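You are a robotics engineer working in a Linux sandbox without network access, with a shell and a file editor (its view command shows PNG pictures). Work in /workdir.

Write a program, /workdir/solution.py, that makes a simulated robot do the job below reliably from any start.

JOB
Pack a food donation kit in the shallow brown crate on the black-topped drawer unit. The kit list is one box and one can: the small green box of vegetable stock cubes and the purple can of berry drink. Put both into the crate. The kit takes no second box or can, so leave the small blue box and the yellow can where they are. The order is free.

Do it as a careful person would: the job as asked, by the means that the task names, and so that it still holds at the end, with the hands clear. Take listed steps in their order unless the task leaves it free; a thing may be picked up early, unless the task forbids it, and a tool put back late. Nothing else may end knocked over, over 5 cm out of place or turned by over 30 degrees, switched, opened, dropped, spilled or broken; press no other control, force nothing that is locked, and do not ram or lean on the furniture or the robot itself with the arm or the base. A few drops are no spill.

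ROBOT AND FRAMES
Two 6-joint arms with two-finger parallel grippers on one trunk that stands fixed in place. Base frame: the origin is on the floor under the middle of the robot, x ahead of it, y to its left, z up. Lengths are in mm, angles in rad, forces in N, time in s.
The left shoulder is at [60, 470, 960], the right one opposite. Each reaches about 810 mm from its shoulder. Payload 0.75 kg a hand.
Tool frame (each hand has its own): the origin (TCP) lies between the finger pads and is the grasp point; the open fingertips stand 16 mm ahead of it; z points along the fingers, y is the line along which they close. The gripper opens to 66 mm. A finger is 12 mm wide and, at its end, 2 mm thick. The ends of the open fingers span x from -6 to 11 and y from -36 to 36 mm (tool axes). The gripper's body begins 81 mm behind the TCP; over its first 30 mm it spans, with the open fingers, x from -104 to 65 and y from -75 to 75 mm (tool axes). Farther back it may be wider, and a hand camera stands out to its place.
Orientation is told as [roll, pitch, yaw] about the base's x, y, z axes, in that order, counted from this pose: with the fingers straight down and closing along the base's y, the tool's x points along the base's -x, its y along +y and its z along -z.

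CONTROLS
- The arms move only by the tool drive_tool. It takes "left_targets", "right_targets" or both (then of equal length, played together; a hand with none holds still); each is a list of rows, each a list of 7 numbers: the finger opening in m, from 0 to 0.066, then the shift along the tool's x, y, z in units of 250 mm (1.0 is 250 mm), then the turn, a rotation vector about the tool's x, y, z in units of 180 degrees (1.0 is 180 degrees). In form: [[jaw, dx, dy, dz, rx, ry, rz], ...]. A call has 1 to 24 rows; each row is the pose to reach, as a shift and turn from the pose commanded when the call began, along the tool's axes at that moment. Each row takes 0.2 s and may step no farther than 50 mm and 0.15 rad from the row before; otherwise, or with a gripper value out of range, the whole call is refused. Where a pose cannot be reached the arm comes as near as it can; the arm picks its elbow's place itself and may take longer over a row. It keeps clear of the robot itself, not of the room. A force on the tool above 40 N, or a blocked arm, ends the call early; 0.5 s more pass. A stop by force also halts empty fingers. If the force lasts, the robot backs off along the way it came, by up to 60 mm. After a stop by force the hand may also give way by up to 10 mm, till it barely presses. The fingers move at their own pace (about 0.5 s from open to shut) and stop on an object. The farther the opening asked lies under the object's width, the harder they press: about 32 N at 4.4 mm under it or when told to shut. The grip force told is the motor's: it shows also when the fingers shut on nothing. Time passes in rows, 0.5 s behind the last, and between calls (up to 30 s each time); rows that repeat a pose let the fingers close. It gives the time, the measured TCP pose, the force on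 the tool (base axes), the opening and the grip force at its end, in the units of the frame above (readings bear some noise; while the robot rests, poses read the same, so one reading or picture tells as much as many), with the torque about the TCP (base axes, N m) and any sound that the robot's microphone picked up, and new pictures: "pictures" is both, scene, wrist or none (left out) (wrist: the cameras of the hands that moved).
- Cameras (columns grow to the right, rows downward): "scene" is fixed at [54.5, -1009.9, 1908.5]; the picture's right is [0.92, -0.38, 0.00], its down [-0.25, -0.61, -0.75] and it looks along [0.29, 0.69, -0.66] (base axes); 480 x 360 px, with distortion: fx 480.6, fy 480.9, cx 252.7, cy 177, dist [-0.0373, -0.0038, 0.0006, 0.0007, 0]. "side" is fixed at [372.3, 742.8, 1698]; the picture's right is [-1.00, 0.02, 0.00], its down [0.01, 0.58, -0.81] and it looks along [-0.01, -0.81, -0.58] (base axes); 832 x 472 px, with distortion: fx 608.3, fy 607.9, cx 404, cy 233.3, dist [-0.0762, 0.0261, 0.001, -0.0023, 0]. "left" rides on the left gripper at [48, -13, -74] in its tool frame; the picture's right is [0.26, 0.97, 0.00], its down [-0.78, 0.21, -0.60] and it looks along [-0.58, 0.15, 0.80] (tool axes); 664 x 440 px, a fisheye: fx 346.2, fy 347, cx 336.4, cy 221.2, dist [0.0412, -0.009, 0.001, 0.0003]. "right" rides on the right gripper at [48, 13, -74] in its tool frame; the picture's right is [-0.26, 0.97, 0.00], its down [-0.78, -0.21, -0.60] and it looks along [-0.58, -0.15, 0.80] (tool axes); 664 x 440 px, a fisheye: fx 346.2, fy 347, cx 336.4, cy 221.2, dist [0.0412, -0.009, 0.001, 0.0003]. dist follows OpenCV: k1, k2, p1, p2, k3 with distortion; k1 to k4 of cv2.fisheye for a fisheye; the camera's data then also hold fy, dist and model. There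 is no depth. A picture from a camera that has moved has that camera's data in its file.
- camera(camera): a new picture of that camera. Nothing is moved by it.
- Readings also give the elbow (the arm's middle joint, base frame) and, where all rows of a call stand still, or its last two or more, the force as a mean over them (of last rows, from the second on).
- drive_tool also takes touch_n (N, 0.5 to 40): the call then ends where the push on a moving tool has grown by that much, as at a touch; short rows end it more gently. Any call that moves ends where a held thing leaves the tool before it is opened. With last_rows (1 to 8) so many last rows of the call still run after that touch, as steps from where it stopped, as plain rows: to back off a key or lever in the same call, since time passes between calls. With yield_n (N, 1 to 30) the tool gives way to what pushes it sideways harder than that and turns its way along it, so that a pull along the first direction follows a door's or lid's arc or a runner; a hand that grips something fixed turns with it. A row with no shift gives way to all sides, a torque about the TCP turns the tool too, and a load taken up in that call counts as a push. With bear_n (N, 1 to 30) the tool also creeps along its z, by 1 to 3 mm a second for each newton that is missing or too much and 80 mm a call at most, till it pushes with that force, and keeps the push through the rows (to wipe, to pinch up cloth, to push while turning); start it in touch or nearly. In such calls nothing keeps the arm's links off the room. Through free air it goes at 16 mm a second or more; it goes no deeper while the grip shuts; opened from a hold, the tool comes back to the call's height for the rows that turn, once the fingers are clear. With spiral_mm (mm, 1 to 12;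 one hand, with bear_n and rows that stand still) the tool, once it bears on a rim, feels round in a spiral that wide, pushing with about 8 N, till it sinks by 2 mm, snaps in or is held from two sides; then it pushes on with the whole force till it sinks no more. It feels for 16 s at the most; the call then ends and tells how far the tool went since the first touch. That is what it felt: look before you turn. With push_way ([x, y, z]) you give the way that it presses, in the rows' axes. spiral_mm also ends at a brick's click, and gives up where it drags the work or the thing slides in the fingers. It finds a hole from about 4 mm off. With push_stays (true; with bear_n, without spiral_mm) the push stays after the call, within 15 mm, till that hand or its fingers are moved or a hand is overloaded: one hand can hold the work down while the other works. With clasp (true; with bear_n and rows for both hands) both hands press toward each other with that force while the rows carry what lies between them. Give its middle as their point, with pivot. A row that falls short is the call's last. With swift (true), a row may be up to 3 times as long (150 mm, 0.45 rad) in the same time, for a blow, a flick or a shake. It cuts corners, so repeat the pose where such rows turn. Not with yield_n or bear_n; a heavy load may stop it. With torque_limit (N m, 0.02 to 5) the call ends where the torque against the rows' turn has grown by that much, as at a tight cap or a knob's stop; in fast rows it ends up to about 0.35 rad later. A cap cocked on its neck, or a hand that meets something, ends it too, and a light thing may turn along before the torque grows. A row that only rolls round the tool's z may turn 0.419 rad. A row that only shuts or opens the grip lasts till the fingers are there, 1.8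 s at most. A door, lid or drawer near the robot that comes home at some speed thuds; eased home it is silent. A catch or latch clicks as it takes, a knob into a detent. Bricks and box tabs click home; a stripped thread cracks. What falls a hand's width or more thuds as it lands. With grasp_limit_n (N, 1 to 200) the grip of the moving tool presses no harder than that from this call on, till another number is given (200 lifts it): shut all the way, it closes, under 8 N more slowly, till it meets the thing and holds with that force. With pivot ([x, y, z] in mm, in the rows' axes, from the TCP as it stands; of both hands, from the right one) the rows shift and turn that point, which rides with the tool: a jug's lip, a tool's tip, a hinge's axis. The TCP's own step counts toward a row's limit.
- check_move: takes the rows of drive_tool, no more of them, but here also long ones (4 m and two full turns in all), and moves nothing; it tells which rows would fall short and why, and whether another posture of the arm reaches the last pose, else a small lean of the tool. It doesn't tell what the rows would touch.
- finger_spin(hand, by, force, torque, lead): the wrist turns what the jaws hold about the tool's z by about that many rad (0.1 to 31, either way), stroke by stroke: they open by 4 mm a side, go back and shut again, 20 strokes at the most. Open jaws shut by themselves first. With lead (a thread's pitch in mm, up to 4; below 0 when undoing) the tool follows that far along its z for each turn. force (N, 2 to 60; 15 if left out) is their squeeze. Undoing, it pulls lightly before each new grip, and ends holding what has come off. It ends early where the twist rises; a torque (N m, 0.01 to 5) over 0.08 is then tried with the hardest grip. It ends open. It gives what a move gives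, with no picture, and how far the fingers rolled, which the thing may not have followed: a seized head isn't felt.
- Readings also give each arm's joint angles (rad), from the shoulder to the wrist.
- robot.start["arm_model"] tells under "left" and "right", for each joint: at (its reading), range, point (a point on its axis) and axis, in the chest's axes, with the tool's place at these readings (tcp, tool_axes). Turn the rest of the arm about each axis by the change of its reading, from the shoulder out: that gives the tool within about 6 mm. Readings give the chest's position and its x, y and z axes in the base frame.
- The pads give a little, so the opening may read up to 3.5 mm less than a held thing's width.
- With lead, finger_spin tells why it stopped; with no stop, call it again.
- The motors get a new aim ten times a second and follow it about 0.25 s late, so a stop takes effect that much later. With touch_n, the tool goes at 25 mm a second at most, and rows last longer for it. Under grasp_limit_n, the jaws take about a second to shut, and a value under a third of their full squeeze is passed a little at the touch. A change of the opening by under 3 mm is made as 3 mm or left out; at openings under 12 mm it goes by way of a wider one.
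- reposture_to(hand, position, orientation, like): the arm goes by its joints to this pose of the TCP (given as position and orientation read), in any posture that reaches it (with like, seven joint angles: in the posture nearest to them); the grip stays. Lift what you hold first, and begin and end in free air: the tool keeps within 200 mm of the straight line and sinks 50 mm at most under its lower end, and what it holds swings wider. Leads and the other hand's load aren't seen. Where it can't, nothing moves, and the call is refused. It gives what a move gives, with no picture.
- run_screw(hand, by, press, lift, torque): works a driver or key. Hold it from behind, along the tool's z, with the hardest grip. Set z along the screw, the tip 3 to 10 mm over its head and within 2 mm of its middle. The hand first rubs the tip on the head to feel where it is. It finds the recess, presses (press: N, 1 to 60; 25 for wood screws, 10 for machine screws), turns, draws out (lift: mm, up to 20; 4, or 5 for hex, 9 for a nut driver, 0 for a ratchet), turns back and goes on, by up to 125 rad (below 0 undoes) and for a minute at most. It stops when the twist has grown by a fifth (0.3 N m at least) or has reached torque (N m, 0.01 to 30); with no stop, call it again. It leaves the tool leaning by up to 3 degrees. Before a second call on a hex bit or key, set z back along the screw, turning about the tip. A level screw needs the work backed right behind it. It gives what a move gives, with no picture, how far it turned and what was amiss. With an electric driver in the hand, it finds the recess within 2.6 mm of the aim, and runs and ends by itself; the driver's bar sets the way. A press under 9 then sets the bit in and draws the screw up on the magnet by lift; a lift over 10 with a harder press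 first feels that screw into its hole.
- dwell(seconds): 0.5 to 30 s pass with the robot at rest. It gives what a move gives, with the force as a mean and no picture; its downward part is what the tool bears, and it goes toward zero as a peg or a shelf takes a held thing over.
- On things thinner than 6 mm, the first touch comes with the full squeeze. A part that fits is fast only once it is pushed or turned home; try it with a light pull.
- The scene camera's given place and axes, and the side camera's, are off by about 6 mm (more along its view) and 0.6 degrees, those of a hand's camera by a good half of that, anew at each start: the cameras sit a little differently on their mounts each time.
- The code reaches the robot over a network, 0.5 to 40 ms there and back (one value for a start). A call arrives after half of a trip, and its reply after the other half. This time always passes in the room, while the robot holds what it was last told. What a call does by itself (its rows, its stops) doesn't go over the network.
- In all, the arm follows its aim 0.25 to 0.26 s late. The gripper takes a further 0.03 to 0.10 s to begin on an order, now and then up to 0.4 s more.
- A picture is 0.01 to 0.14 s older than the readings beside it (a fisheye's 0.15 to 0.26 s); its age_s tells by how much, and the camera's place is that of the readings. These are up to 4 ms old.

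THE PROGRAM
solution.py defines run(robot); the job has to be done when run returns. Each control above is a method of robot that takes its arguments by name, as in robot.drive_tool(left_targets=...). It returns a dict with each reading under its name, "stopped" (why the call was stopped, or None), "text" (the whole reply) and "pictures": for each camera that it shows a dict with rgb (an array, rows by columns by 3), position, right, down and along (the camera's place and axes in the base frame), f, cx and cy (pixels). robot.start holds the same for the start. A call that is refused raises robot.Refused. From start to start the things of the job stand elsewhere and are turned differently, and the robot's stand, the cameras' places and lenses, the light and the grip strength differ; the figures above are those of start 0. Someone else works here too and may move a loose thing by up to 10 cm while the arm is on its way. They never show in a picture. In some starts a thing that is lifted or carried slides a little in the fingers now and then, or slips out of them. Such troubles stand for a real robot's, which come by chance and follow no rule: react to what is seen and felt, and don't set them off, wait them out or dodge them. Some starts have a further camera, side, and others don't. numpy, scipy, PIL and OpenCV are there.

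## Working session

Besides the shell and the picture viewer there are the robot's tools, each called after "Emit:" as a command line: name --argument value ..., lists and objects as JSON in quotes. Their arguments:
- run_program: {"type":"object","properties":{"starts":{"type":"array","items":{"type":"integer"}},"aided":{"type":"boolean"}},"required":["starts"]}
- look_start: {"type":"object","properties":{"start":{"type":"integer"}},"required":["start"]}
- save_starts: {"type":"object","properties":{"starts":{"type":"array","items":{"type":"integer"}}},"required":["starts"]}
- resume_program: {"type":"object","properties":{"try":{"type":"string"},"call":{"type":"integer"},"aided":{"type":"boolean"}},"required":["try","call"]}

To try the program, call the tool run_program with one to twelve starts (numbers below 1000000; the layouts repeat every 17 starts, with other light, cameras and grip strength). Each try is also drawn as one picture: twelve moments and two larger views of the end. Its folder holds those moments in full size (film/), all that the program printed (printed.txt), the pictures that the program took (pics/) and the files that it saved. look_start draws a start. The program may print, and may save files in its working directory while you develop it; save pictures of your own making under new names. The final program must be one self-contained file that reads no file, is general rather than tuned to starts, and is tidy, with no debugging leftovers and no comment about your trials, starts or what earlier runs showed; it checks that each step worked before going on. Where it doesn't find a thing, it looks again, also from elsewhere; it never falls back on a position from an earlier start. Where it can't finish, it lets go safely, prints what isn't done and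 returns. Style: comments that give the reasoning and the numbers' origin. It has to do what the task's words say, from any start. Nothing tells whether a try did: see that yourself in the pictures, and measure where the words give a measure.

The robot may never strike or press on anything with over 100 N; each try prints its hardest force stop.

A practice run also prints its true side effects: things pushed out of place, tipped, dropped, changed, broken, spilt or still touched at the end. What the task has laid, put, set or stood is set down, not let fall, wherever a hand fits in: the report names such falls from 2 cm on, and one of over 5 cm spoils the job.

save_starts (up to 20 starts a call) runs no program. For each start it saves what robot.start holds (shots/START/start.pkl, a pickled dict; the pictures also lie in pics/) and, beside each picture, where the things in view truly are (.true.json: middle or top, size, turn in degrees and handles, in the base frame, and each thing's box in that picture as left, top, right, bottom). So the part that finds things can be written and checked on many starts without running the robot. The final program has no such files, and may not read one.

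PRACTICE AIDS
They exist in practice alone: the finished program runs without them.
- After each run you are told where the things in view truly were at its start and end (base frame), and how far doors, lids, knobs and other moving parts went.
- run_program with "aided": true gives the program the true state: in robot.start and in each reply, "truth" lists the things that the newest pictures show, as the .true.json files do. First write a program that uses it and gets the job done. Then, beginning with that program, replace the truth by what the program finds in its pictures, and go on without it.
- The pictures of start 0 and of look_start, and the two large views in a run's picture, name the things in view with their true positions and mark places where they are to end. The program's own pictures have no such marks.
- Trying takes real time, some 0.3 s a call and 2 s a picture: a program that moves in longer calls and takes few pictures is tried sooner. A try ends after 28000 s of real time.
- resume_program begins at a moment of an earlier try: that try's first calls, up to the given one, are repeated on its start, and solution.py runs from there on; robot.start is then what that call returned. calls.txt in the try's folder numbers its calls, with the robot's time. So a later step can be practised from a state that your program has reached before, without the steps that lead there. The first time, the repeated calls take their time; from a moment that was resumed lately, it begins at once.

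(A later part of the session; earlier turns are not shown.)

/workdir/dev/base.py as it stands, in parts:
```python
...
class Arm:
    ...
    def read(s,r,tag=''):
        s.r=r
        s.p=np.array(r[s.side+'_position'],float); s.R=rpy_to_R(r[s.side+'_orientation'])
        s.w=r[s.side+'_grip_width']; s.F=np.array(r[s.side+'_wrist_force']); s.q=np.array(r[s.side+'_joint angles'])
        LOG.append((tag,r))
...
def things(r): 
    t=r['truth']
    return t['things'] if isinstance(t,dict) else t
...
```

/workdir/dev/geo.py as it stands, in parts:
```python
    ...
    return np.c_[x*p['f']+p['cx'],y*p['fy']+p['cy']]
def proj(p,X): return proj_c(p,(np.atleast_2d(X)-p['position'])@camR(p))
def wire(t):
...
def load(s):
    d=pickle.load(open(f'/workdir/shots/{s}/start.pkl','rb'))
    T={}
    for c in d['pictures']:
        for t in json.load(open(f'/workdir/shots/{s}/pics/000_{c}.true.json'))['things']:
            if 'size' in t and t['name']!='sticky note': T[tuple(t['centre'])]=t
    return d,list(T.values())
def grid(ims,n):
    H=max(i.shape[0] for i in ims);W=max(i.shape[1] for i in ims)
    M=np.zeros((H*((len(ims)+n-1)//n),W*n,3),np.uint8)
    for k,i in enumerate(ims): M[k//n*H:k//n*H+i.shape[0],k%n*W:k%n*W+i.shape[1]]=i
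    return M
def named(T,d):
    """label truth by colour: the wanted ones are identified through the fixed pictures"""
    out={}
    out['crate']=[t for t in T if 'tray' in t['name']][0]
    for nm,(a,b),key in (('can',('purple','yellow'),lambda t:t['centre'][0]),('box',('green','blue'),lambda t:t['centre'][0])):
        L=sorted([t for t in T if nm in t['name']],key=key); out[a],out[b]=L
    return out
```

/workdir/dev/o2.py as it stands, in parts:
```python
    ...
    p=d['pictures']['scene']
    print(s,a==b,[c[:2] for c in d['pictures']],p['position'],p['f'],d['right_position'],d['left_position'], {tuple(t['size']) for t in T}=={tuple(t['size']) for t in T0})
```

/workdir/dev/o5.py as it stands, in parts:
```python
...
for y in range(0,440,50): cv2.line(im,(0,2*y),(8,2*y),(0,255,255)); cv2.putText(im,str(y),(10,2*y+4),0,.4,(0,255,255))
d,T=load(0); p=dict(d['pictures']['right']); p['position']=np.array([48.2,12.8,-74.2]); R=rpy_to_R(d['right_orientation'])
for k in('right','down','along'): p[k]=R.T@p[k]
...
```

View /workdir/dev/t.png

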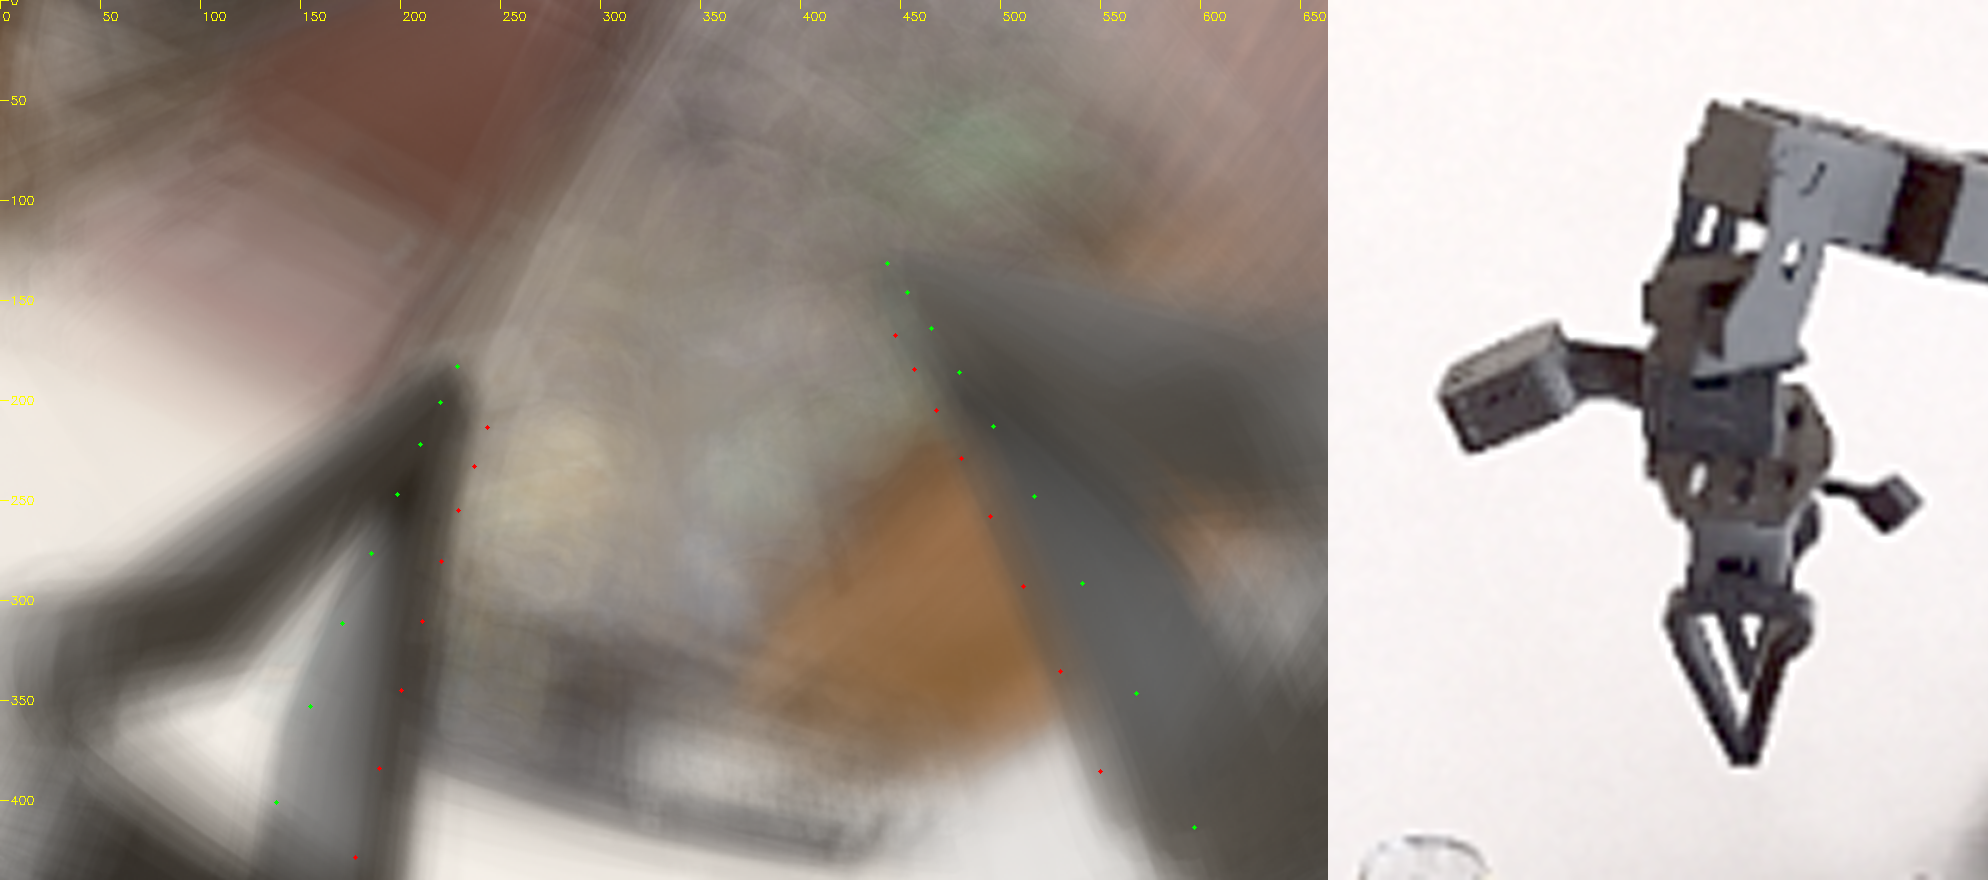

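```bash
cd /workdir/dev; cat > p0_head.py <<'E'
"""Pack the purple can and the green stock cube box into the brown crate.

Seeing: the five things have known shapes and distinct colours, so their
outlines are fitted to the pictures.  The same fit estimates how far every
camera and hand truly lies from its reading, which puts fingers and things in
one frame.

Acting: the crate lies beyond the reach of a hand that points straight down, so
each thing is taken and set down with the hand leaning outward.  The can is as
wide as the open fingers; they are centred on its narrower lid by the hand
camera and slid down over the neck, because a grip on the sloping neck would
squeeze it out.

Units are mm, rad and N, in the base frame unless said otherwise.
"""
import cv2
import numpy as np

E
cat > p1_see.py <<'E'
DEG = np.pi / 180
UP = np.array([0.0, 0.0, 1.0])

# The room and the things, as measured; these are the same wherever things stand.
TOP_Z = 905.0                       # the drawer unit's top
CRATE_SIZE = (250.0, 400.0, 70.0)
CRATE_FLOOR = 7.0                   # thickness of its floor
BOX_SIZE = (70.0, 30.0, 50.0)
CAN_RADIUS, CAN_HEIGHT = 33.0, 115.0
THINGS = ("crate", "purple", "green", "yellow", "blue")
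HANDS = ("left", "right")

# Per colour: middle and half width of its hue (degrees), and its usual
# saturation, measured in white-balanced pictures of the things.
COLOURS = {"crate": (29, 9, 0.60), "purple": (270, 28, 0.38), "green": (132, 40, 0.38),
           "yellow": (52, 13, 0.42), "blue": (216, 14, 0.50)}


# ---------------------------------------------------------------- geometry

def rot(vector):
    return cv2.Rodrigues(np.asarray(vector, float))[0]


def rot_vector(matrix):
    return cv2.Rodrigues(np.ascontiguousarray(matrix, float))[0].ravel()


def unit(v):
    return v / (np.linalg.norm(v, axis=-1, keepdims=True) + 1e-12)


def wrap(angle, period=2 * np.pi):
    return (angle + period / 2) % period - period / 2


def tool_axes(heading, lean, roll=0.0):
    """Fingers leaning from straight down toward the heading, closing level."""
    return rot(heading * UP) @ rot([0, -lean, 0]) @ rot([roll, 0, 0]) @ np.diag([-1.0, 1.0, -1.0])


def read_pose(reply, hand):
    roll, pitch, yaw = reply[hand + "_orientation"]
    return np.array(reply[hand + "_position"], float), tool_axes(yaw, -pitch, roll)


class Shape:
    """A convex body lofted through rings of points, with its foot at z = 0.

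    paint tells for the lower cap, each band between rings and the upper cap
    whether it has the thing's colour (1), has not (0) or has it in part (-1).
    """

    def __init__(self, rings, paint, cell, turn=np.eye(3), shift=(0, 0, 0)):
        rings = np.asarray(rings, float) @ turn.T + shift
        count, n = rings.shape[:2]
        self.corners = rings.reshape(-1, 3)
        self.middle = (self.corners.min(0) + self.corners.max(0)) / 2
        self.half = (self.corners.max(0) - self.corners.min(0)) / 2
        faces = [rings[0]] + [rings[[i, i, i + 1, i + 1], [j, (j + 1) % n, (j + 1) % n, j]]
                              for i in range(count - 1) for j in range(n)] + [rings[-1]]
        self.paint = np.array([paint[0], *np.repeat(paint[1:-1], n), paint[-1]])
        self.centres = np.array([f.mean(0) for f in faces])
        normals = unit(np.array([np.cross(f - f.mean(0), np.roll(f, 1, 0) - f.mean(0)).sum(0) for f in faces]))
        self.normals = normals * np.sign(((self.centres - self.middle) * normals).sum(1))[:, None]

        # Outline points: spread along every edge, each with its two faces.
        def band(i, j):
            return 0 if i < 0 else len(faces) - 1 if i == count - 1 else 1 + i * n + j % n
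        edges = [(rings[i, j], rings[i, (j + 1) % n], band(i - 1, j), band(i, j))
                 for i in range(count) for j in range(n)]
        edges += [(rings[i, j], rings[i + 1, j], band(i, j - 1), band(i, j))
                  for i in range(count - 1) for j in range(n)]
        rows = [(a + (b - a) * t, unit(b - a), (f, g))
                for a, b, f, g in edges for t in self.cells(b - a, cell / 2)]
        self.edge_points, self.edge_ways, self.edge_faces = map(np.array, zip(*rows))

        # Surface points of the coloured faces, each with the area that it stands for.
        rows = []
        for k in np.flatnonzero(self.paint == 1):
            ring = faces[k]
            quads = [ring[[i, i + 1, -i - 2, -i - 1]] for i in range(len(ring) // 2 - 1)]
            for a, b, c, d in quads:
                us, vs = self.cells(b - a, cell), self.cells(d - a, cell)
                area = np.linalg.norm(np.cross(c - a, d - b)) / 2 / len(us) / len(vs)
                rows += [((a + (b - a) * u) * (1 - v) + (d + (c - d) * u) * v, self.normals[k], area)
                         for u in us for v in vs]
        self.skin_points, self.skin_normals, self.skin_areas = map(np.array, zip(*rows))

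    @staticmethod
    def cells(span, size):
        count = max(1, round(np.linalg.norm(span) / size))
        return (np.arange(count) + 0.5) / count

    def outline(self, eye):
        """The points where the colour ends as seen from eye, with the edges'
        directions and a direction into the colour."""
        facing = (unit(eye - self.centres) * self.normals).sum(1) > 0
        shown = (facing & (self.paint == 1))[self.edge_faces]
        doubtful = (facing & (self.paint == -1))[self.edge_faces].any(1)
        keep = (shown[:, 0] != shown[:, 1]) & ~doubtful
        face = np.where(shown[keep, 0], self.edge_faces[keep, 0], self.edge_faces[keep, 1])
        points = self.edge_points[keep]
        return points, self.edge_ways[keep], unit(self.centres[face] - points)


def oblong(x0, x1, y0, y1, z, chamfer=0.0):
    c = chamfer
    corners = [(x1, y0), (x1, y1), (x0, y1), (x0, y0)] if not c else [
        (x1, y0 + c), (x1, y1 - c), (x1 - c, y1), (x0 + c, y1),
        (x0, y1 - c), (x0, y0 + c), (x0 + c, y0), (x1 - c, y0)]
    return [(x, y, z) for x, y in corners]


def block(length, width, height, cell, chamfer=0.0):
    rings = [oblong(-length / 2, length / 2, -width / 2, width / 2, z, chamfer) for z in (0, height)]
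    return Shape(rings, [1, 1, 1], cell)


# The can's profile as (radius, height), measured in close-up pictures: foot,
# wavy lower end of the print, print, silver band, coloured neck, silver rim.
CAN_PROFILE = [(27, 0), (33, 8), (33, 34), (33, 96), (31.5, 103), (28, 110), (27, 115)]
CAN_PAINT = [0, 0, -1, 1, 0, 1, 0, 0]


def can(lying):
    angles = np.arange(28) * 2 * np.pi / 28
    rings = [np.c_[r * np.cos(angles), r * np.sin(angles), z + 0 * angles] for r, z in CAN_PROFILE]
    if lying:
        return Shape(rings, CAN_PAINT, 16, rot([0, np.pi / 2, 0]), (-CAN_HEIGHT / 2, 0, CAN_RADIUS))
    return Shape(rings, CAN_PAINT, 16)


# The ways in which each thing can rest, the usual one first.  The fingers
# always close across a shape's y.
STANDING_CAN, LYING_CAN = can(False), can(True)
BOXES = [block(*np.take(BOX_SIZE, order), 12) for order in ((0, 1, 2), (0, 2, 1), (2, 1, 0))]
SHAPES = {"crate": [block(*CRATE_SIZE, 36, chamfer=9)], "purple": [STANDING_CAN, LYING_CAN],
          "green": BOXES, "yellow": [STANDING_CAN], "blue": BOXES[:1]}

# A finger in the tool frame, y counted from its pad: (x from, x to, y from,
# y to, z) at its tip and where its straight outline ends in the hand's picture.
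FINGER = [(-5.0, 7.0, 0.0, 2.0, 16.0), (-22.0, 22.0, 0.0, 22.0, -30.0)]
FINGER_SHAPE = Shape([oblong(*ring) for ring in FINGER], [-1 * 0 + 1, 1, 1], 6)


# ------------------------------------------------------------------ seeing

def colour_maps(rgb):
    """Per colour, how strongly each pixel shows it."""
    image = cv2.GaussianBlur(np.asarray(rgb, np.float32), (0, 0), 0.7) / 255
    # White balance: most of a kitchen is grey, so make the nearly grey pixels grey.
    sample = image[::4, ::4].reshape(-1, 3)
    sample = sample[(sample.max(1) > 0.12) & (sample.max(1) < 0.96)]
    gain = np.ones(3, np.float32)
    for limit in (0.3, 0.2, 0.15):
        grey = sample * gain
        grey = grey[np.ptp(grey, axis=1) < limit * grey.max(1)]
        if len(grey) > 200:
            gain = np.clip(gain / np.median(grey / grey.mean(1, keepdims=True), axis=0), 0.75, 1.3)
    # Burnt-out pixels have lost their cast already.
    burnt = np.clip((image.min(2, keepdims=True) - 0.8) / 0.15, 0, 1)
    hue, saturation, value = cv2.split(cv2.cvtColor(image * (gain + (1 - gain) * burnt), cv2.COLOR_RGB2HSV))
    chroma = saturation * value
    saturation = chroma / (value + 0.04)            # grain makes dark pixels look saturated
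    maps = {"finger": np.clip(1 - value - chroma, 0, 1)}
    for name, (middle, width, usual) in COLOURS.items():
        fit = np.clip(3 - 2 * np.abs(wrap(hue - middle, 360)) / width, 0, 1)
        if name == "crate":                         # its inside lies in shade: ignore brightness
            maps[name] = fit * np.clip((saturation / usual - 0.4) / 0.5, 0, 1)
        else:
            # The glossy top mirrors the small things at under half their
            # strength, so each pixel is compared with the strongest near it.
            strength = fit * np.clip((saturation / usual - 0.25) / 0.3, 0, 1) * chroma
            reach = np.ones((41, 41), np.uint8)
            peak = cv2.blur(cv2.dilate(cv2.blur(strength, (3, 3)), reach), reach.shape)
            maps[name] = np.clip(strength / np.maximum(0.85 * peak, 0.07), 0, 1)
    return maps


class View:
    """One picture with its lens, its colour maps and the reading of its place."""

    def __init__(self, name, picture, readings):
        self.name = name
        self.lens = {key: value for key, value in picture.items() if key != "rgb"}
        self.maps = colour_maps(picture["rgb"])
        self.size = self.maps["crate"].shape
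        self.position = np.array(picture["position"], float)
        self.axes = np.array([picture[key] for key in ("right", "down", "along")], float).T
        self.readings = readings
        self.hidden = np.zeros(self.size, np.uint8)
        if name in HANDS:
            self.tool = read_pose(readings, name)
            self.jaw = readings[name + "_grip_width"]

    def pixels(self, points):
        """Where points given in the camera's axes appear; far outside if they don't."""
        lens = self.lens
        k = [*lens.get("dist", ()), 0, 0, 0, 0, 0]
        x, y, z = np.moveaxis(points, -1, 0)
        if lens.get("model") == "fisheye":
            radius = np.hypot(x, y) + 1e-9
            angle = np.arctan2(radius, z)
            s = angle * angle
            scale = angle * (1 + s * (k[0] + s * (k[1] + s * (k[2] + s * k[3])))) / radius
            u, v = x * scale, y * scale
        else:
            a, b = x / np.maximum(z, 1), y / np.maximum(z, 1)
            s = np.minimum(a * a + b * b, 1.5)      # the polynomial folds back beyond the picture
            scale = 1 + s * (k[0] + s * (k[1] + s * k[4]))
            u = a * scale + 2 * k[2] * a * b + k[3] * (s + 2 * a * a)
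            v = b * scale + 2 * k[3] * a * b + k[2] * (s + 2 * b * b)
        return np.stack([u * lens["f"] + lens["cx"], v * lens.get("fy", lens["f"]) + lens["cy"]], -1)

    def rays(self, pixels):
        """The inverse of pixels, as directions in the camera's axes."""
        lens = self.lens
        flat = (pixels - [lens["cx"], lens["cy"]]) / lens["f"]
        for _ in range(6):
            radius = np.linalg.norm(flat, axis=1, keepdims=True) + 1e-9
            angle = radius if lens.get("model") == "fisheye" else np.arctan(radius)
            rays = np.hstack([flat / radius * np.sin(angle), np.cos(angle)])
            flat = flat + (pixels - self.pixels(rays)) / lens["f"]
        return rays

    def sample(self, image, pixels, outside):
        flat = np.clip(pixels, -99, 9999).astype(np.float32).reshape(-1, pixels.shape[-2], 2)
        parts = [cv2.remap(image, flat[i:i + 30000], None, cv2.INTER_LINEAR, borderValue=outside)
                 for i in range(0, len(flat), 30000)]
        return np.vstack(parts).reshape(pixels.shape[:-1])

    def cover(self, mask, points, grow):
        """Paint the convex body with these corners (camera's axes) into mask."""
        points = points[points[:, 2] > 0.2 * np.linalg.norm(points, axis=1)]
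        if len(points) < 3:
            return
        ring = unit(points[cv2.convexHull((points[:, :2] / points[:, 2:]).astype(np.float32),
                                          returnPoints=False)[:, 0]])
        ring = np.linspace(ring, np.roll(ring, -1, 0), 6, axis=1).reshape(-1, 3)
        polygon = [np.clip(self.pixels(ring), -3000, 3000).astype(np.int32)]
        cv2.fillPoly(mask, polygon, 1)
        cv2.polylines(mask, polygon, True, 1, 2 * grow)


class Scene:
    """What is believed about the things and the cameras, kept as a Kalman filter.

    A thing's state is x, y, the height of its foot and its turn.  A fixed
    camera's is its shift and turn from its reading, a hand's the same in its
    own axes, and a mount's the shift of the hand's camera on that hand.
    """

    NEUTRAL = 0.45      # a colour map's value that speaks neither for nor against a thing

    def __init__(self):
        # The spreads are those told for the cameras and the arms' readings.
        spreads = {name: [40, 40, 1, 25 * DEG] for name in THINGS}
        spreads.update({name: [7] * 3 + [0.6 * DEG] * 3 for name in ("scene", "side")})
        spreads.update({hand: [5] * 3 + [3 * DEG] * 3 for hand in HANDS})
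        spreads.update({hand + " mount": [2] * 3 for hand in HANDS})
        self.spreads = spreads
        ends = np.cumsum([len(s) for s in spreads.values()])
        self.index = {name: np.arange(end - len(s), end) for (name, s), end in zip(spreads.items(), ends)}
        self.x = np.zeros(ends[-1])
        self.cov = np.diag(np.concatenate(list(spreads.values())) ** 2)
        self.shape = {}                 # the things found so far, and how they rest
        self.evidence = {}              # per thing and camera, how much of it the last look showed
        self.last_joints = {}
        self.held = None

    # -- poses

    def put(self, name, shape, state, spread=None):
        i = self.index[name]
        self.shape[name] = shape
        self.x[i] = state
        self.cov[i, :] = self.cov[:, i] = 0
        self.cov[i, i] = np.square(spread or self.spreads[name])

    def state(self, name):
        return self.x[self.index[name]].copy()

    def thing_pose(self, name, x=None):
        state = (self.x if x is None else x)[self.index[name]]
        return state[:3], rot(state[3] * UP)

    def true_tool(self, hand, reading, x=None):
        error = (self.x if x is None else x)[self.index[hand]]
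        position, axes = reading
        return position + axes @ error[:3], axes @ rot(error[3:])

    def camera_pose(self, view, x=None):
        x = self.x if x is None else x
        if view.name not in HANDS:
            error = x[self.index[view.name]]
            return view.position + error[:3], rot(error[3:]) @ view.axes
        read_at, read_axes = view.tool
        at, axes = self.true_tool(view.name, view.tool, x)
        mount = (view.position - read_at) @ read_axes + x[self.index[view.name + " mount"]]
        return at + axes @ mount, axes @ read_axes.T @ view.axes

    def to_camera(self, view, name, x=None):
        """Matrix and offset that take a body's own points into the camera's axes."""
        eye, axes = self.camera_pose(view, x)
        if name in THINGS:
            at, turn = self.thing_pose(name, x)
        else:                           # a finger; its name is the sign of its y
            at, turn = self.true_tool(view.name, view.tool, x)
            turn = turn * [1, name, 1]
            at = at + turn[:, 1] * view.jaw / 2
        return turn.T @ axes, (at - eye) @ axes

    def seen_from(self, view, name, points):
        matrix, offset = self.to_camera(view, name)
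        return points @ matrix + offset

    # -- what hides what

    def mask_robot(self, view):
        view.hidden[:] = 0
        if view.name in HANDS:
            # The fingers' roots fill the picture's lower corners.
            root = oblong(-28, 28, 0, 42, -36) + oblong(-28, 22, 0, 42, -70)
            for sign in (-1, 1):
                points = np.vstack([FINGER_SHAPE.corners, root])
                view.cover(view.hidden, self.seen_from(view, sign, points), 7)
            return
        eye, axes = self.camera_pose(view)
        cube = np.array(oblong(-1, 1, -1, 1, -1) + oblong(-1, 1, -1, 1, 1), float)
        for hand in HANDS:
            at, turn = read_pose(view.readings, hand)
            elbow, wrist = np.array(view.readings[hand + "_elbow"]), at - WRIST_TO_TCP * turn[:, 2]
            parts = [np.vstack([a + 28 * cube, b + 28 * cube]) for a, b in ((SHOULDER[hand], elbow), (elbow, wrist))]
            parts += [at + np.array(part) @ turn.T for part in (
                oblong(-35, 35, -70, 70, -60) + oblong(-30, 30, -40, 40, -200) + oblong(-6, 6, -36, 36, 16),
                oblong(-104, 0, -25, 25, -85) + oblong(-104, 0, -25, 25, -135))]
            for part in parts:
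                view.cover(view.hidden, (part - eye) @ axes, 1)

    def mask_for(self, view, name):
        """The pixels in which the robot or a nearer thing may hide this thing."""
        mask = view.hidden.copy()
        depth = {n: np.linalg.norm(self.seen_from(view, n, s.middle)) for n, s in self.shape.items()}
        for other, shape in self.shape.items():
            if other == name:
                continue
            if other != "crate":
                if name == "crate" or depth[other] < depth[name]:
                    view.cover(mask, self.seen_from(view, other, shape.corners), 3)
                continue
            # Each of the crate's walls hides a thing that stands behind it.
            at, turn = self.thing_pose("crate")
            ends = (np.array([self.camera_pose(view)[0], self.thing_pose(name)[0]]) - at) @ turn
            for axis in (0, 1):
                for sign in (-1, 1):
                    if np.prod(sign * ends[:, axis] - shape.half[axis]) < 0:
                        wall = shape.corners[sign * shape.corners[:, axis] > shape.half[axis] - 12]
                        view.cover(mask, self.seen_from(view, "crate", wall), 2)
        return mask

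    # -- finding things anywhere

    def support(self, views, name, shape, states):
        """Per view and trial state, the share of the thing that shows its colour
        there, less the share that shows another."""
        cos, sin = np.cos(states[:, 3]), np.sin(states[:, 3])
        turns = np.stack([cos, sin, 0 * cos, -sin, cos, 0 * cos, 0 * cos, 0 * cos, 1 + 0 * cos], 1).reshape(-1, 3, 3)
        points = shape.skin_points @ turns + states[:, None, :3]
        normals = shape.skin_normals @ turns
        shares = []
        for view in views:
            eye, axes = self.camera_pose(view)
            colour = view.maps[name]
            colour = np.where(view.hidden, np.maximum(colour, self.NEUTRAL), colour).astype(np.float32)
            values = view.sample(colour, view.pixels((points - eye) @ axes), self.NEUTRAL)
            areas = np.maximum((unit(eye - points) * normals).sum(2), 0) * shape.skin_areas
            # A convex body shows a quarter of its surface on average.
            shares.append((areas * (values - self.NEUTRAL)).sum(1)
                          / (shape.skin_areas.sum() / 4 * (1 - self.NEUTRAL)))
        return np.array(shares)

    def patches(self, views, name):
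        """The places on the top to which patches of the thing's colour point."""
        shape, places = SHAPES[name][0], []
        for view in views:
            eye, axes = self.camera_pose(view)
            found = cv2.morphologyEx((view.maps[name] > 0.55).astype(np.uint8), cv2.MORPH_CLOSE, np.ones((5, 5)))
            _, _, stats, middles = cv2.connectedComponentsWithStats(found)
            largest = 1 + np.argsort(-stats[1:, cv2.CC_STAT_AREA])[:6]
            for ray, area in zip(view.rays(middles[largest]) @ axes.T, stats[largest, cv2.CC_STAT_AREA]):
                distance = (TOP_Z + 1.2 * shape.middle[2] - eye[2]) / min(ray[2], -1e-3)
                share = area * (distance / view.lens["f"]) ** 2 / (shape.skin_areas.sum() / 4)
                place = (eye + distance * ray)[:2]
                if distance > 0 and 0.06 < share < 4 and self.plausible(name, place):
                    places.append(place)
        return [p for i, p in enumerate(places) if all(np.linalg.norm(p - q) > 15 for q in places[:i])]

    def plausible(self, name, place):
        """Ahead of the robot, near an arm, and on the same 600 mm top as the crate."""
        if place[0] < 100 or min(np.linalg.norm(place - s[:2]) for s in SHOULDER.values()) > 950:
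            return False
        return name == "crate" or "crate" not in self.shape or np.linalg.norm(place - self.state("crate")[:2]) < 580

    def foot_height(self, name, places):
        inside = self.inset(places) > 0 if name != "crate" and "crate" in self.shape else 0 * places[..., 0]
        return TOP_Z + CRATE_FLOOR * inside

    def inset(self, places):
        """How far places lie inside the crate's outline."""
        at, turn = self.thing_pose("crate")
        return (np.array(CRATE_SIZE[:2]) / 2 - np.abs((places[..., :2] - at[:2]) @ turn[:2, :2])).min(-1)

    def search(self, views, name):
        """The best supported way for the thing to stand: (support, shape, state)."""
        best = (-np.inf, None, None)
        places = self.patches(views, name)
        # A patch's middle is off by up to a third of a partly hidden thing's size.
        step = 40.0 if name == "crate" else 14.0
        for rank, shape in enumerate(SHAPES[name] if places else ()):
            period = 0 if shape is STANDING_CAN else 2 * np.pi if shape is LYING_CAN else np.pi
            turns = np.arange(0, period, 30 * DEG) if period else [0.0]
            trials = np.array([(x + i * step, y + j * step, 0, turn) for x, y in places for turn in turns
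                               for i in range(-2, 3) for j in range(-2, 3)])
            for scale in (0.5, 0.25, 0.125, 0):
                trials[:, 2] = self.foot_height(name, trials)
                scores = self.support(views, name, shape, trials).sum(0)
                state = trials[scores.argmax()]
                trials = state + scale * np.array([(i * step, j * step, 0, k * 30 * DEG) for i in (-1, 0, 1)
                                                   for j in (-1, 0, 1) for k in ((-1, 0, 1) if period else (0,))])
            # A thing counts as fallen over only if that fits clearly better.
            score = scores.max() * (0.88 if rank else 1)
            if score > best[0]:
                best = (score, shape, state)
        return best

    # -- fitting outlines

    def edge_rows(self, view, name, mask, shrink):
        """Compare one body's outline with one picture.  Gives the state's indices
        that it depends on, the Jacobian, the offsets found (px) and their weights."""
        finger = name not in THINGS
        shape = FINGER_SHAPE if finger else self.shape[name]
        matrix, offset = self.to_camera(view, name)
        points, ways, inward = shape.outline(-offset @ matrix.T)
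        if finger:                      # its root is no outline
            points, ways, inward = (a[points[:, 2] > FINGER[-1][-1] + 1] for a in (points, ways, inward))
        pixels, ahead, inside = (view.pixels(p @ matrix + offset) for p in (points, points + ways, points + inward))
        normals = unit(ahead - pixels) @ [[0, 1], [-1, 0]]
        normals *= -np.sign(((inside - pixels) * normals).sum(1, keepdims=True))
        keep = view.sample(mask.astype(np.float32), pixels[None], 1)[0] == 0 if len(points) else []
        if np.sum(keep) < 4:
            return None
        points, pixels, normals = points[keep], pixels[keep], normals[keep]

        owners = [] if finger else [name, view.name]
        columns = np.concatenate([self.index[n] for n in owners + [view.name + " mount"] if n in self.index])
        jacobian = np.empty((len(points), len(columns)))
        for c, column in enumerate(columns):
            nudged = self.x.copy()
            nudged[column] += 1e-4
            m, o = self.to_camera(view, name, nudged)
            jacobian[:, c] = ((view.pixels(points @ m + o) - pixels) * normals).sum(1) / 1e-4

        # Search along each normal, as far as the outline's place is in doubt,
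        # for the strongest step out of the colour.
        doubt = np.sqrt(np.median((jacobian @ self.cov[np.ix_(columns, columns)] * jacobian).sum(1)))
        px_per_mm = view.lens["f"] / np.linalg.norm(points @ matrix + offset, axis=1)
        reach = int(max(np.clip(2.5 * doubt, 5, 45) * shrink, 4 + np.median(px_per_mm)))
        steps = np.arange(-reach - 4, reach + 5)
        lines = pixels[:, None] + steps[:, None] * normals[:, None]
        profile = view.sample(view.maps["finger" if finger else name], lines, 0)
        blind = view.sample(mask.astype(np.float32), lines, 1) > 0
        windows = np.lib.stride_tricks.sliding_window_view
        drop = windows(profile, 7, 1) @ (np.array([1, 2, 2, 0, -2, -2, -1]) / 5)
        drop[windows(blind, 7, 1).any(2)] = np.nan
        before, here, after = drop[:, :-2], drop[:, 1:-1], drop[:, 2:]
        peaks = np.where((here >= before) & (here > after), here, 0)
        pick = (peaks * np.exp(-0.7 * (steps[4:-4] / reach) ** 2)).argmax(1)
        row = np.arange(len(points))
        good = peaks[row, pick] > (0.1 if finger else 0.25)
        if good.sum() < 4:
            return None
        before, here, after = (a[row, pick][good] for a in (before, here, after))
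        found = steps[4:-4][pick][good] + 0.5 * (after - before) / (2 * here - before - after)

        # An edge is good to a pixel plus the shape's own error.  Neighbours err
        # together, so a whole outline counts as no more than 16 points.
        noise = np.hypot(1.0, (2.5 if name == "crate" else 0.5) * px_per_mm[good])
        outlier = 1 + (found / np.maximum(1.5 * noise, reach / 3)) ** 2
        weights = min(1, 16 / len(points)) / (noise ** 2 + (reach / 4) ** 2 * (shrink > 0)) / outlier ** 2
        return columns, jacobian[good], found, weights

    def fit(self, views):
        """One update of the filter: wide searches first, then narrower ones."""
        prior, information = self.x.copy(), np.linalg.inv(self.cov)
        for shrink in (1, 1, 0.6, 0.6, 0.35, 0.2, 0, 0):
            hessian, gradient = information.copy(), information @ (prior - self.x)
            for view in views:
                self.mask_robot(view)
                bodies = [(name, self.mask_for(view, name)) for name in self.shape]
                if view.name in HANDS and view.jaw > 60 and not self.held:
                    bodies += [(sign, 0 * view.hidden) for sign in (-1, 1)]
                for name, mask in bodies:
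                    rows = self.edge_rows(view, name, mask, shrink)
                    if rows:
                        columns, jacobian, found, weights = rows
                        hessian[np.ix_(columns, columns)] += jacobian.T * weights @ jacobian
                        gradient[columns] += jacobian.T * weights @ found
            self.x = self.x + np.linalg.solve(hessian, gradient)
        self.cov = np.linalg.inv(hessian)

    def loosen(self, views):
        """Allow for what may have changed since the last look."""
        def add(name, spread):
            self.cov[self.index[name], self.index[name]] += np.square(spread)
        for name in self.shape:         # nudges too small for the search to notice
            add(name, [2.5, 2.5, 0, 1.5 * DEG if name == "crate" else 4 * DEG])
        for view in views:
            if view.name in HANDS:      # play in the joints, and sag that changes with posture
                joints = np.array(view.readings[view.name + "_joint angles"])
                moved = min(np.linalg.norm(joints - self.last_joints.get(view.name, joints)), 1.5)
                self.last_joints[view.name] = joints
                add(view.name, [1 + 3 * moved] * 3 + [(0.4 + moved) * DEG] * 3)

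    def update(self, views):
        """Take in pictures of one moment.  A thing that is new, or that fits
        clearly better elsewhere, is put there and the fit is done over."""
        self.loosen(views)
        for group in (THINGS[:1], THINGS[1:]):
            # The crate goes first: it is large enough to be found by cameras
            # that are still degrees off, and then shows how far off they are.
            prior = self.x.copy(), self.cov.copy()
            if group == THINGS[:1]:
                self.fit(views)
                fitted = self.x, self.cov
            else:
                self.x, self.cov = fitted
            moved = []
            for name in group:
                if name == self.held:
                    continue
                score, shape, state = self.search(views, name)
                now = max(self.support(views, name, self.shape[name], self.state(name)[None]).sum(), 0) \
                    if name in self.shape else 0
                if score > 1.25 * now + 0.15:
                    moved.append((name, shape, state))
            self.x, self.cov = prior
            for name, shape, state in moved:
                self.put(name, shape, state)
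            if moved:
                prior = self.x.copy(), self.cov.copy()
                self.fit(views)
                fitted = self.x, self.cov
                self.x, self.cov = prior
        self.x, self.cov = fitted
        for name, shape in self.shape.items():
            shares = self.support(views, name, shape, self.state(name)[None])[:, 0]
            self.evidence[name] = dict(zip((view.name for view in views), shares))

E
cat > p2_kin.py <<'E'
SHOULDER = {"left": np.array([60.0, 470.0, 960.0]), "right": np.array([60.0, -470.0, 960.0])}
WRIST_TO_TCP = 200.0
E
cat > t1.py <<'E'
import sys,time
from geo import load,named,grid,np,cv2
exec(open('p0_head.py').read()+open('p1_see.py').read()+open('p2_kin.py').read())
def overlay(S,v,rgb,sc=1):
    im=cv2.resize(rgb[:,:,::-1].copy(),None,fx=sc,fy=sc,interpolation=cv2.INTER_CUBIC)
    for c in cv2.findContours(v.hidden,cv2.RETR_LIST,cv2.CHAIN_APPROX_NONE)[0]: cv2.polylines(im,[(c*sc).astype(np.int32)],True,(255,128,0),1)
    for n in list(S.shape)+([-1,1] if v.name in HANDS else []):
        sh=S.shape.get(n,FINGER_SHAPE); m,o=S.to_camera(v,n)
        P=v.pixels(sh.outline(-o@m.T)[0]@m+o)
        for q in P:
            if np.abs(q).max()<2000: cv2.circle(im,tuple((((q+.5)*sc-.5)*16).astype(int)),16,(0,0,255) if n!='crate' else (0,255,255),-1,cv2.LINE_AA,4)
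    return im
def errs(S,N):
    out=[]
    for n in THINGS:
        if n not in S.shape: out.append(f'{n[0]}:--------'); continue
        s=S.state(n); t=N[n]; e=s[:2]-t['centre'][:2]
        out.append(f"{n[0]}:{e[0]:4.0f}{e[1]:4.0f}"+('' if n in('purple','yellow') else f"{wrap(s[3]/DEG-t['yaw'],180):4.0f}d")+('' if S.shape[n] is SHAPES[n][0] else '!!')+f"({sum(S.evidence[n].values()):.1f})")
    return ' '.join(out)
if __name__=='__main__':
    ims=[]; cams=sys.argv[1].split(',')
    for s in eval(sys.argv[2]):
        d,T=load(s); N=named(T,d); t0=time.time(); h='left' if s%17==7 else 'right'
        V=[View(c,d['pictures'][c],d) for c in [h if c=='hand' else c for c in cams]]
        S=Scene(); S.update(V)
        e=S.state(h)
        print(f'{s:2d}',errs(S,N),e[:3].round(0),(e[3:]/DEG),S.state(h+' mount'),f'{time.time()-t0:.1f}s')
        ims+=[overlay(S,v,d['pictures'][v.name]['rgb']) for v in V]
    cv2.imwrite('t.png',grid(ims[:9],3))
E
OMP_NUM_THREADS=1 python3 t1.py scene,hand,side "range(17)"
```

```text
 0 c:  -0  -8  -1d(2.4) p:  -0  -3(0.8) g:   0  -4  -0d(2.1) y:   0  -3(1.4) b:  -1  -4   1d(2.0) [ 0.  0. -6.] [-0.2 -2.5  2.1] [ 0.8 -1.6  0.1] 0.7s
 1 c: -34 -15 -54d(1.5) p:-------- g:  -4  -8   2d(1.9) y:-------- b:  -5  -9  -0d(1.7) [-0. -1. -2.] [ 1.2 -0.  -1.2] [ 0.2 -1.4  0.8] 0.6s
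 2 c:   3  -6  -0d(2.3) p:   3  -4(0.7) g:   2  -3   0d(1.2) y:   2  -4(0.9) b:   1  -4  -0d(1.8) [ 3. -0. -1.] [-0.8 -0.3 -0.1] [0.2 0.1 2. ] 0.6s
 3 c:   6  -8  -0d(2.3) p:   3  -5(0.3) g:   4  -5   0d(2.2) y:   4  -7(1.1) b:   6  -7   0d(1.8) [-0.  0. -3.] [-3.4  0.3  2.3] [-0.5  0.1  0.9] 0.6s
 4 c: -48 -23 -47d(1.2) p:  -3   3(0.6) g:  -2   2  -0d(1.8) y:-------- b:  -3  -1  -1d(1.8) [-3. -2. -1.] [ 2.9  0.  -2.4] [-0.3 -1.6 -0.8] 0.6s
 5 c: -18 -10 -53d(1.9) p:-------- g:   4  -0   0d(1.6) y:   3  -3(1.0) b:   3  -2  -0d(1.8) [-1. -1. -3.] [ 2.7 -1.5 -3.9] [ 0.7 -1.   0.3] 0.6s
 6 c:   3   0   0d(2.1) p:-------- g:   1   0   0d(1.8) y:-348 -67(0.2) b:   1  -0  -0d(1.6) [ 2. -0. -0.] [ 0.7  0.1 -5.7] [-0.9 -0.6  1.5] 0.6s
 7 c:   3 -19  -2d(2.8) p:  -1 -28!!(0.2) g:   2  11   4d(1.2) y:   2  10(0.1) b:   3   9   3d(1.3) [ 2. -1. -1.] [ 0.2  2.  -0.2] [ 0.3 -1.   0.2] 0.6s
 8 c:   4  -2  -0d(3.0) p:   2  -1(0.3) g:   2  -1   1d(1.7) y:   3  -2(1.0) b:   2  -1  -0d(1.5) [ 1.  3. -4.] [ 2.6 -3.4 -2.2] [-0.  -0.8  0.4] 0.6s
 9 c: -63 -40 -39d(1.8) p:  -2  -8(0.4) g:   1  -2  -1d(2.0) y:-156 289(0.2) b:-------- [-1.  1. -3.] [-3.6  0.6  0.1] [ 0.8 -0.6  0.6] 0.7s
10 c: -46 -54 -37d(1.3) p:-------- g:   1   8   0d(1.6) y:-266 169(0.1) b:-------- [-1. -2. -1.] [0.4 0.9 2.8] [ 1.9 -0.7  0.5] 0.6s
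11 c:   2  -0   0d(2.0) p:-------- g:   1   0  -1d(1.9) y:   1  -1(1.5) b:   1   1  -1d(1.9) [ 1. -1. -3.] [ 2.8 -1.6 -2.8] [ 0.3 -3.1 -0.6] 0.6s
12 c:   3   4  -0d(2.1) p:   2   2(0.3) g:   2   5   1d(1.4) y:   0   4(0.5) b:   3   3   1d(1.7) [-2.  1. -2.] [-1.   0.4  0.8] [1.  0.2 0.5] 0.6s
13 c:   3  -1   1d(2.2) p:-------- g:   2  -2   0d(1.7) y:   4  -4(0.8) b:   3  -2   1d(1.5) [1. 1. 1.] [-2.1 -0.9 -1.1] [0.6 0.9 1.3] 0.6s
14 c:  -0  -1   0d(1.5) p:   1  -2(0.8) g:  -0  -3  -1d(2.0) y:   1  -3(1.0) b:   1  -2   2d(1.5) [ 0. -2. -2.] [ 0.6 -0.2  1.3] [ 0.1 -0.3  2. ] 0.7s
15 c:   5  -3  -0d(2.4) p:  -1  -5(1.1) g:  -2  -4   2d(1.9) y:   2  -4(1.5) b:   1  -3   1d(0.9) [1. 2. 2.] [-0.  -4.9 -0.3] [ 1.2 -1.3  0.3] 0.7s
16 c:  -6  -9  -6d(1.5) p:  -1   7(0.8) g:  -1   7  -0d(2.0) y:  -1   5(1.7) b:  -1   6  -1d(1.6) [ 1. -4.  1.] [-0.5  4.   3.5] [ 0.2 -0.7  0.6] 0.7s
```

View /workdir/dev/t.png

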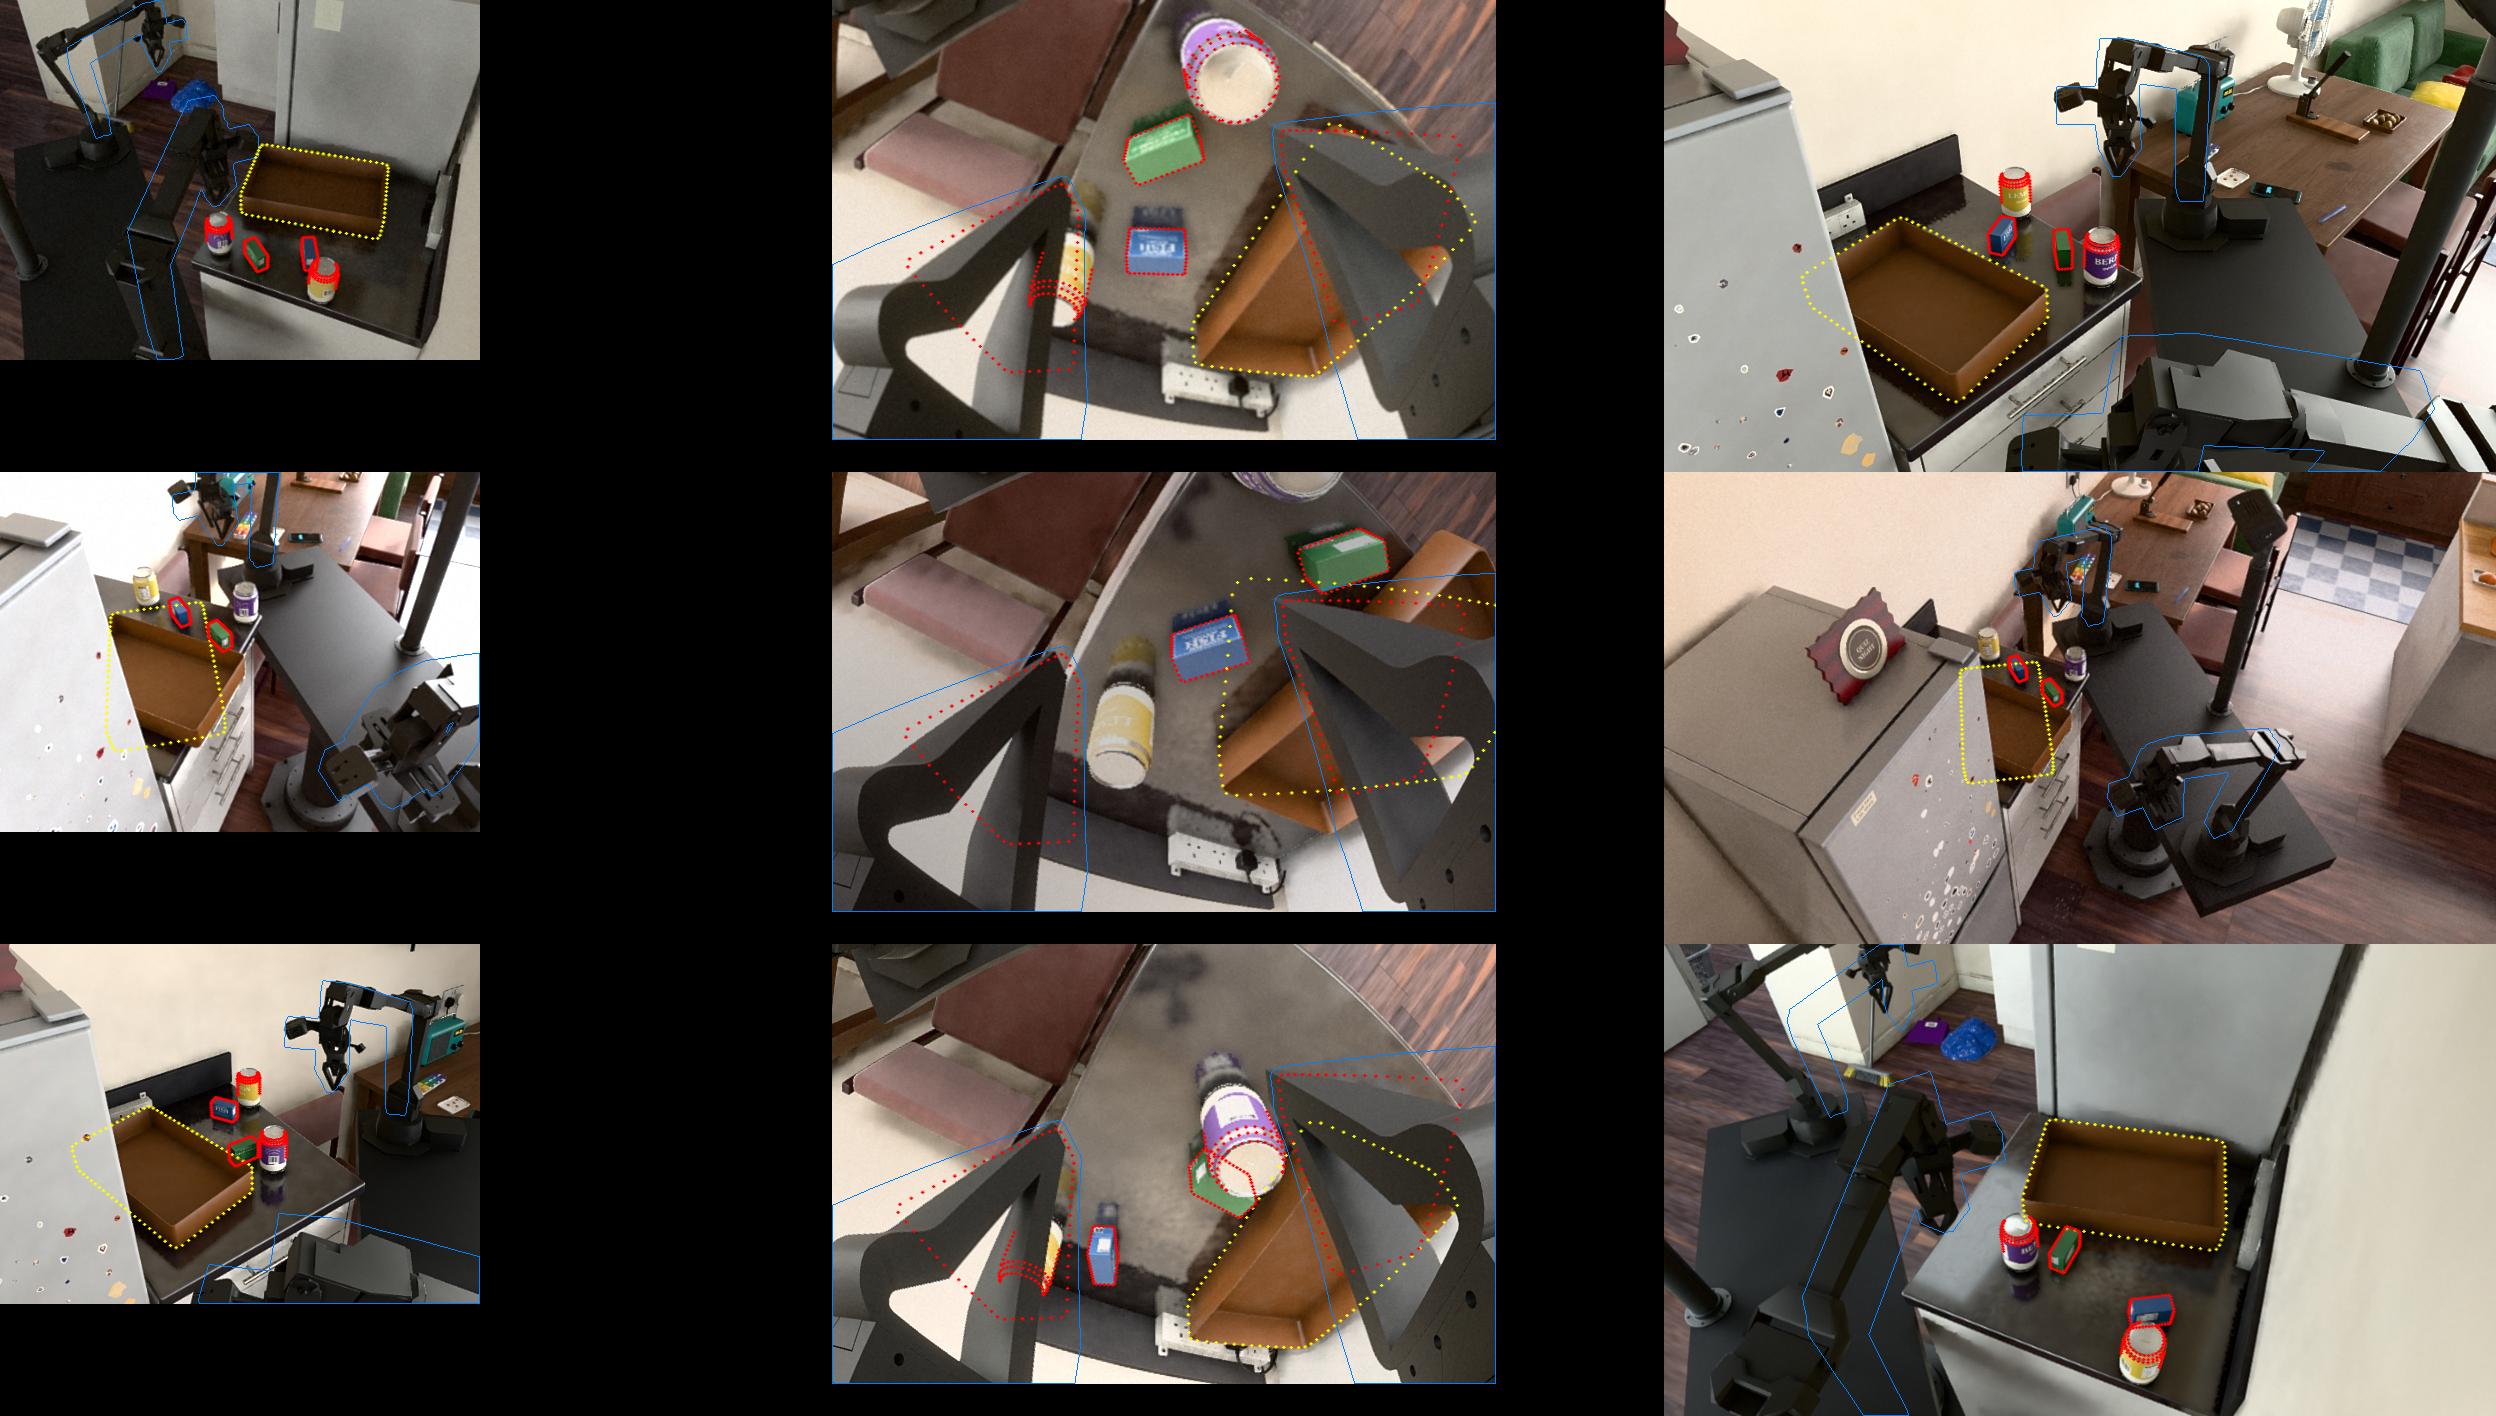

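```bash
cd /workdir/dev; cat > t2.py <<'E'
import sys
from t1 import *
ims=[]
for s,c in eval(sys.argv[1]):
    d,T=load(s); p=d['pictures'][c]; m=colour_maps(p['rgb'])
    col={'crate':(0,110,220),'purple':(255,0,255),'green':(0,255,0),'yellow':(0,255,255),'blue':(255,128,0)}
    im=np.clip(sum(m[k][...,None]*np.array(v) for k,v in col.items())+p['rgb'].mean(2,keepdims=True)*.15,0,255).astype(np.uint8)
    ims.append(cv2.resize(im,(480,int(480*im.shape[0]/im.shape[1])),interpolation=cv2.INTER_AREA))
cv2.imwrite('t.png',grid(ims,4))
E
python3 t2.py "[(1,'scene'),(1,'right'),(1,'side'),(4,'scene'),(5,'scene'),(5,'right'),(6,'scene'),(7,'scene'),(10,'scene'),(11,'scene'),(13,'scene'),(46,'side')]"
```

```text
(no output)
```

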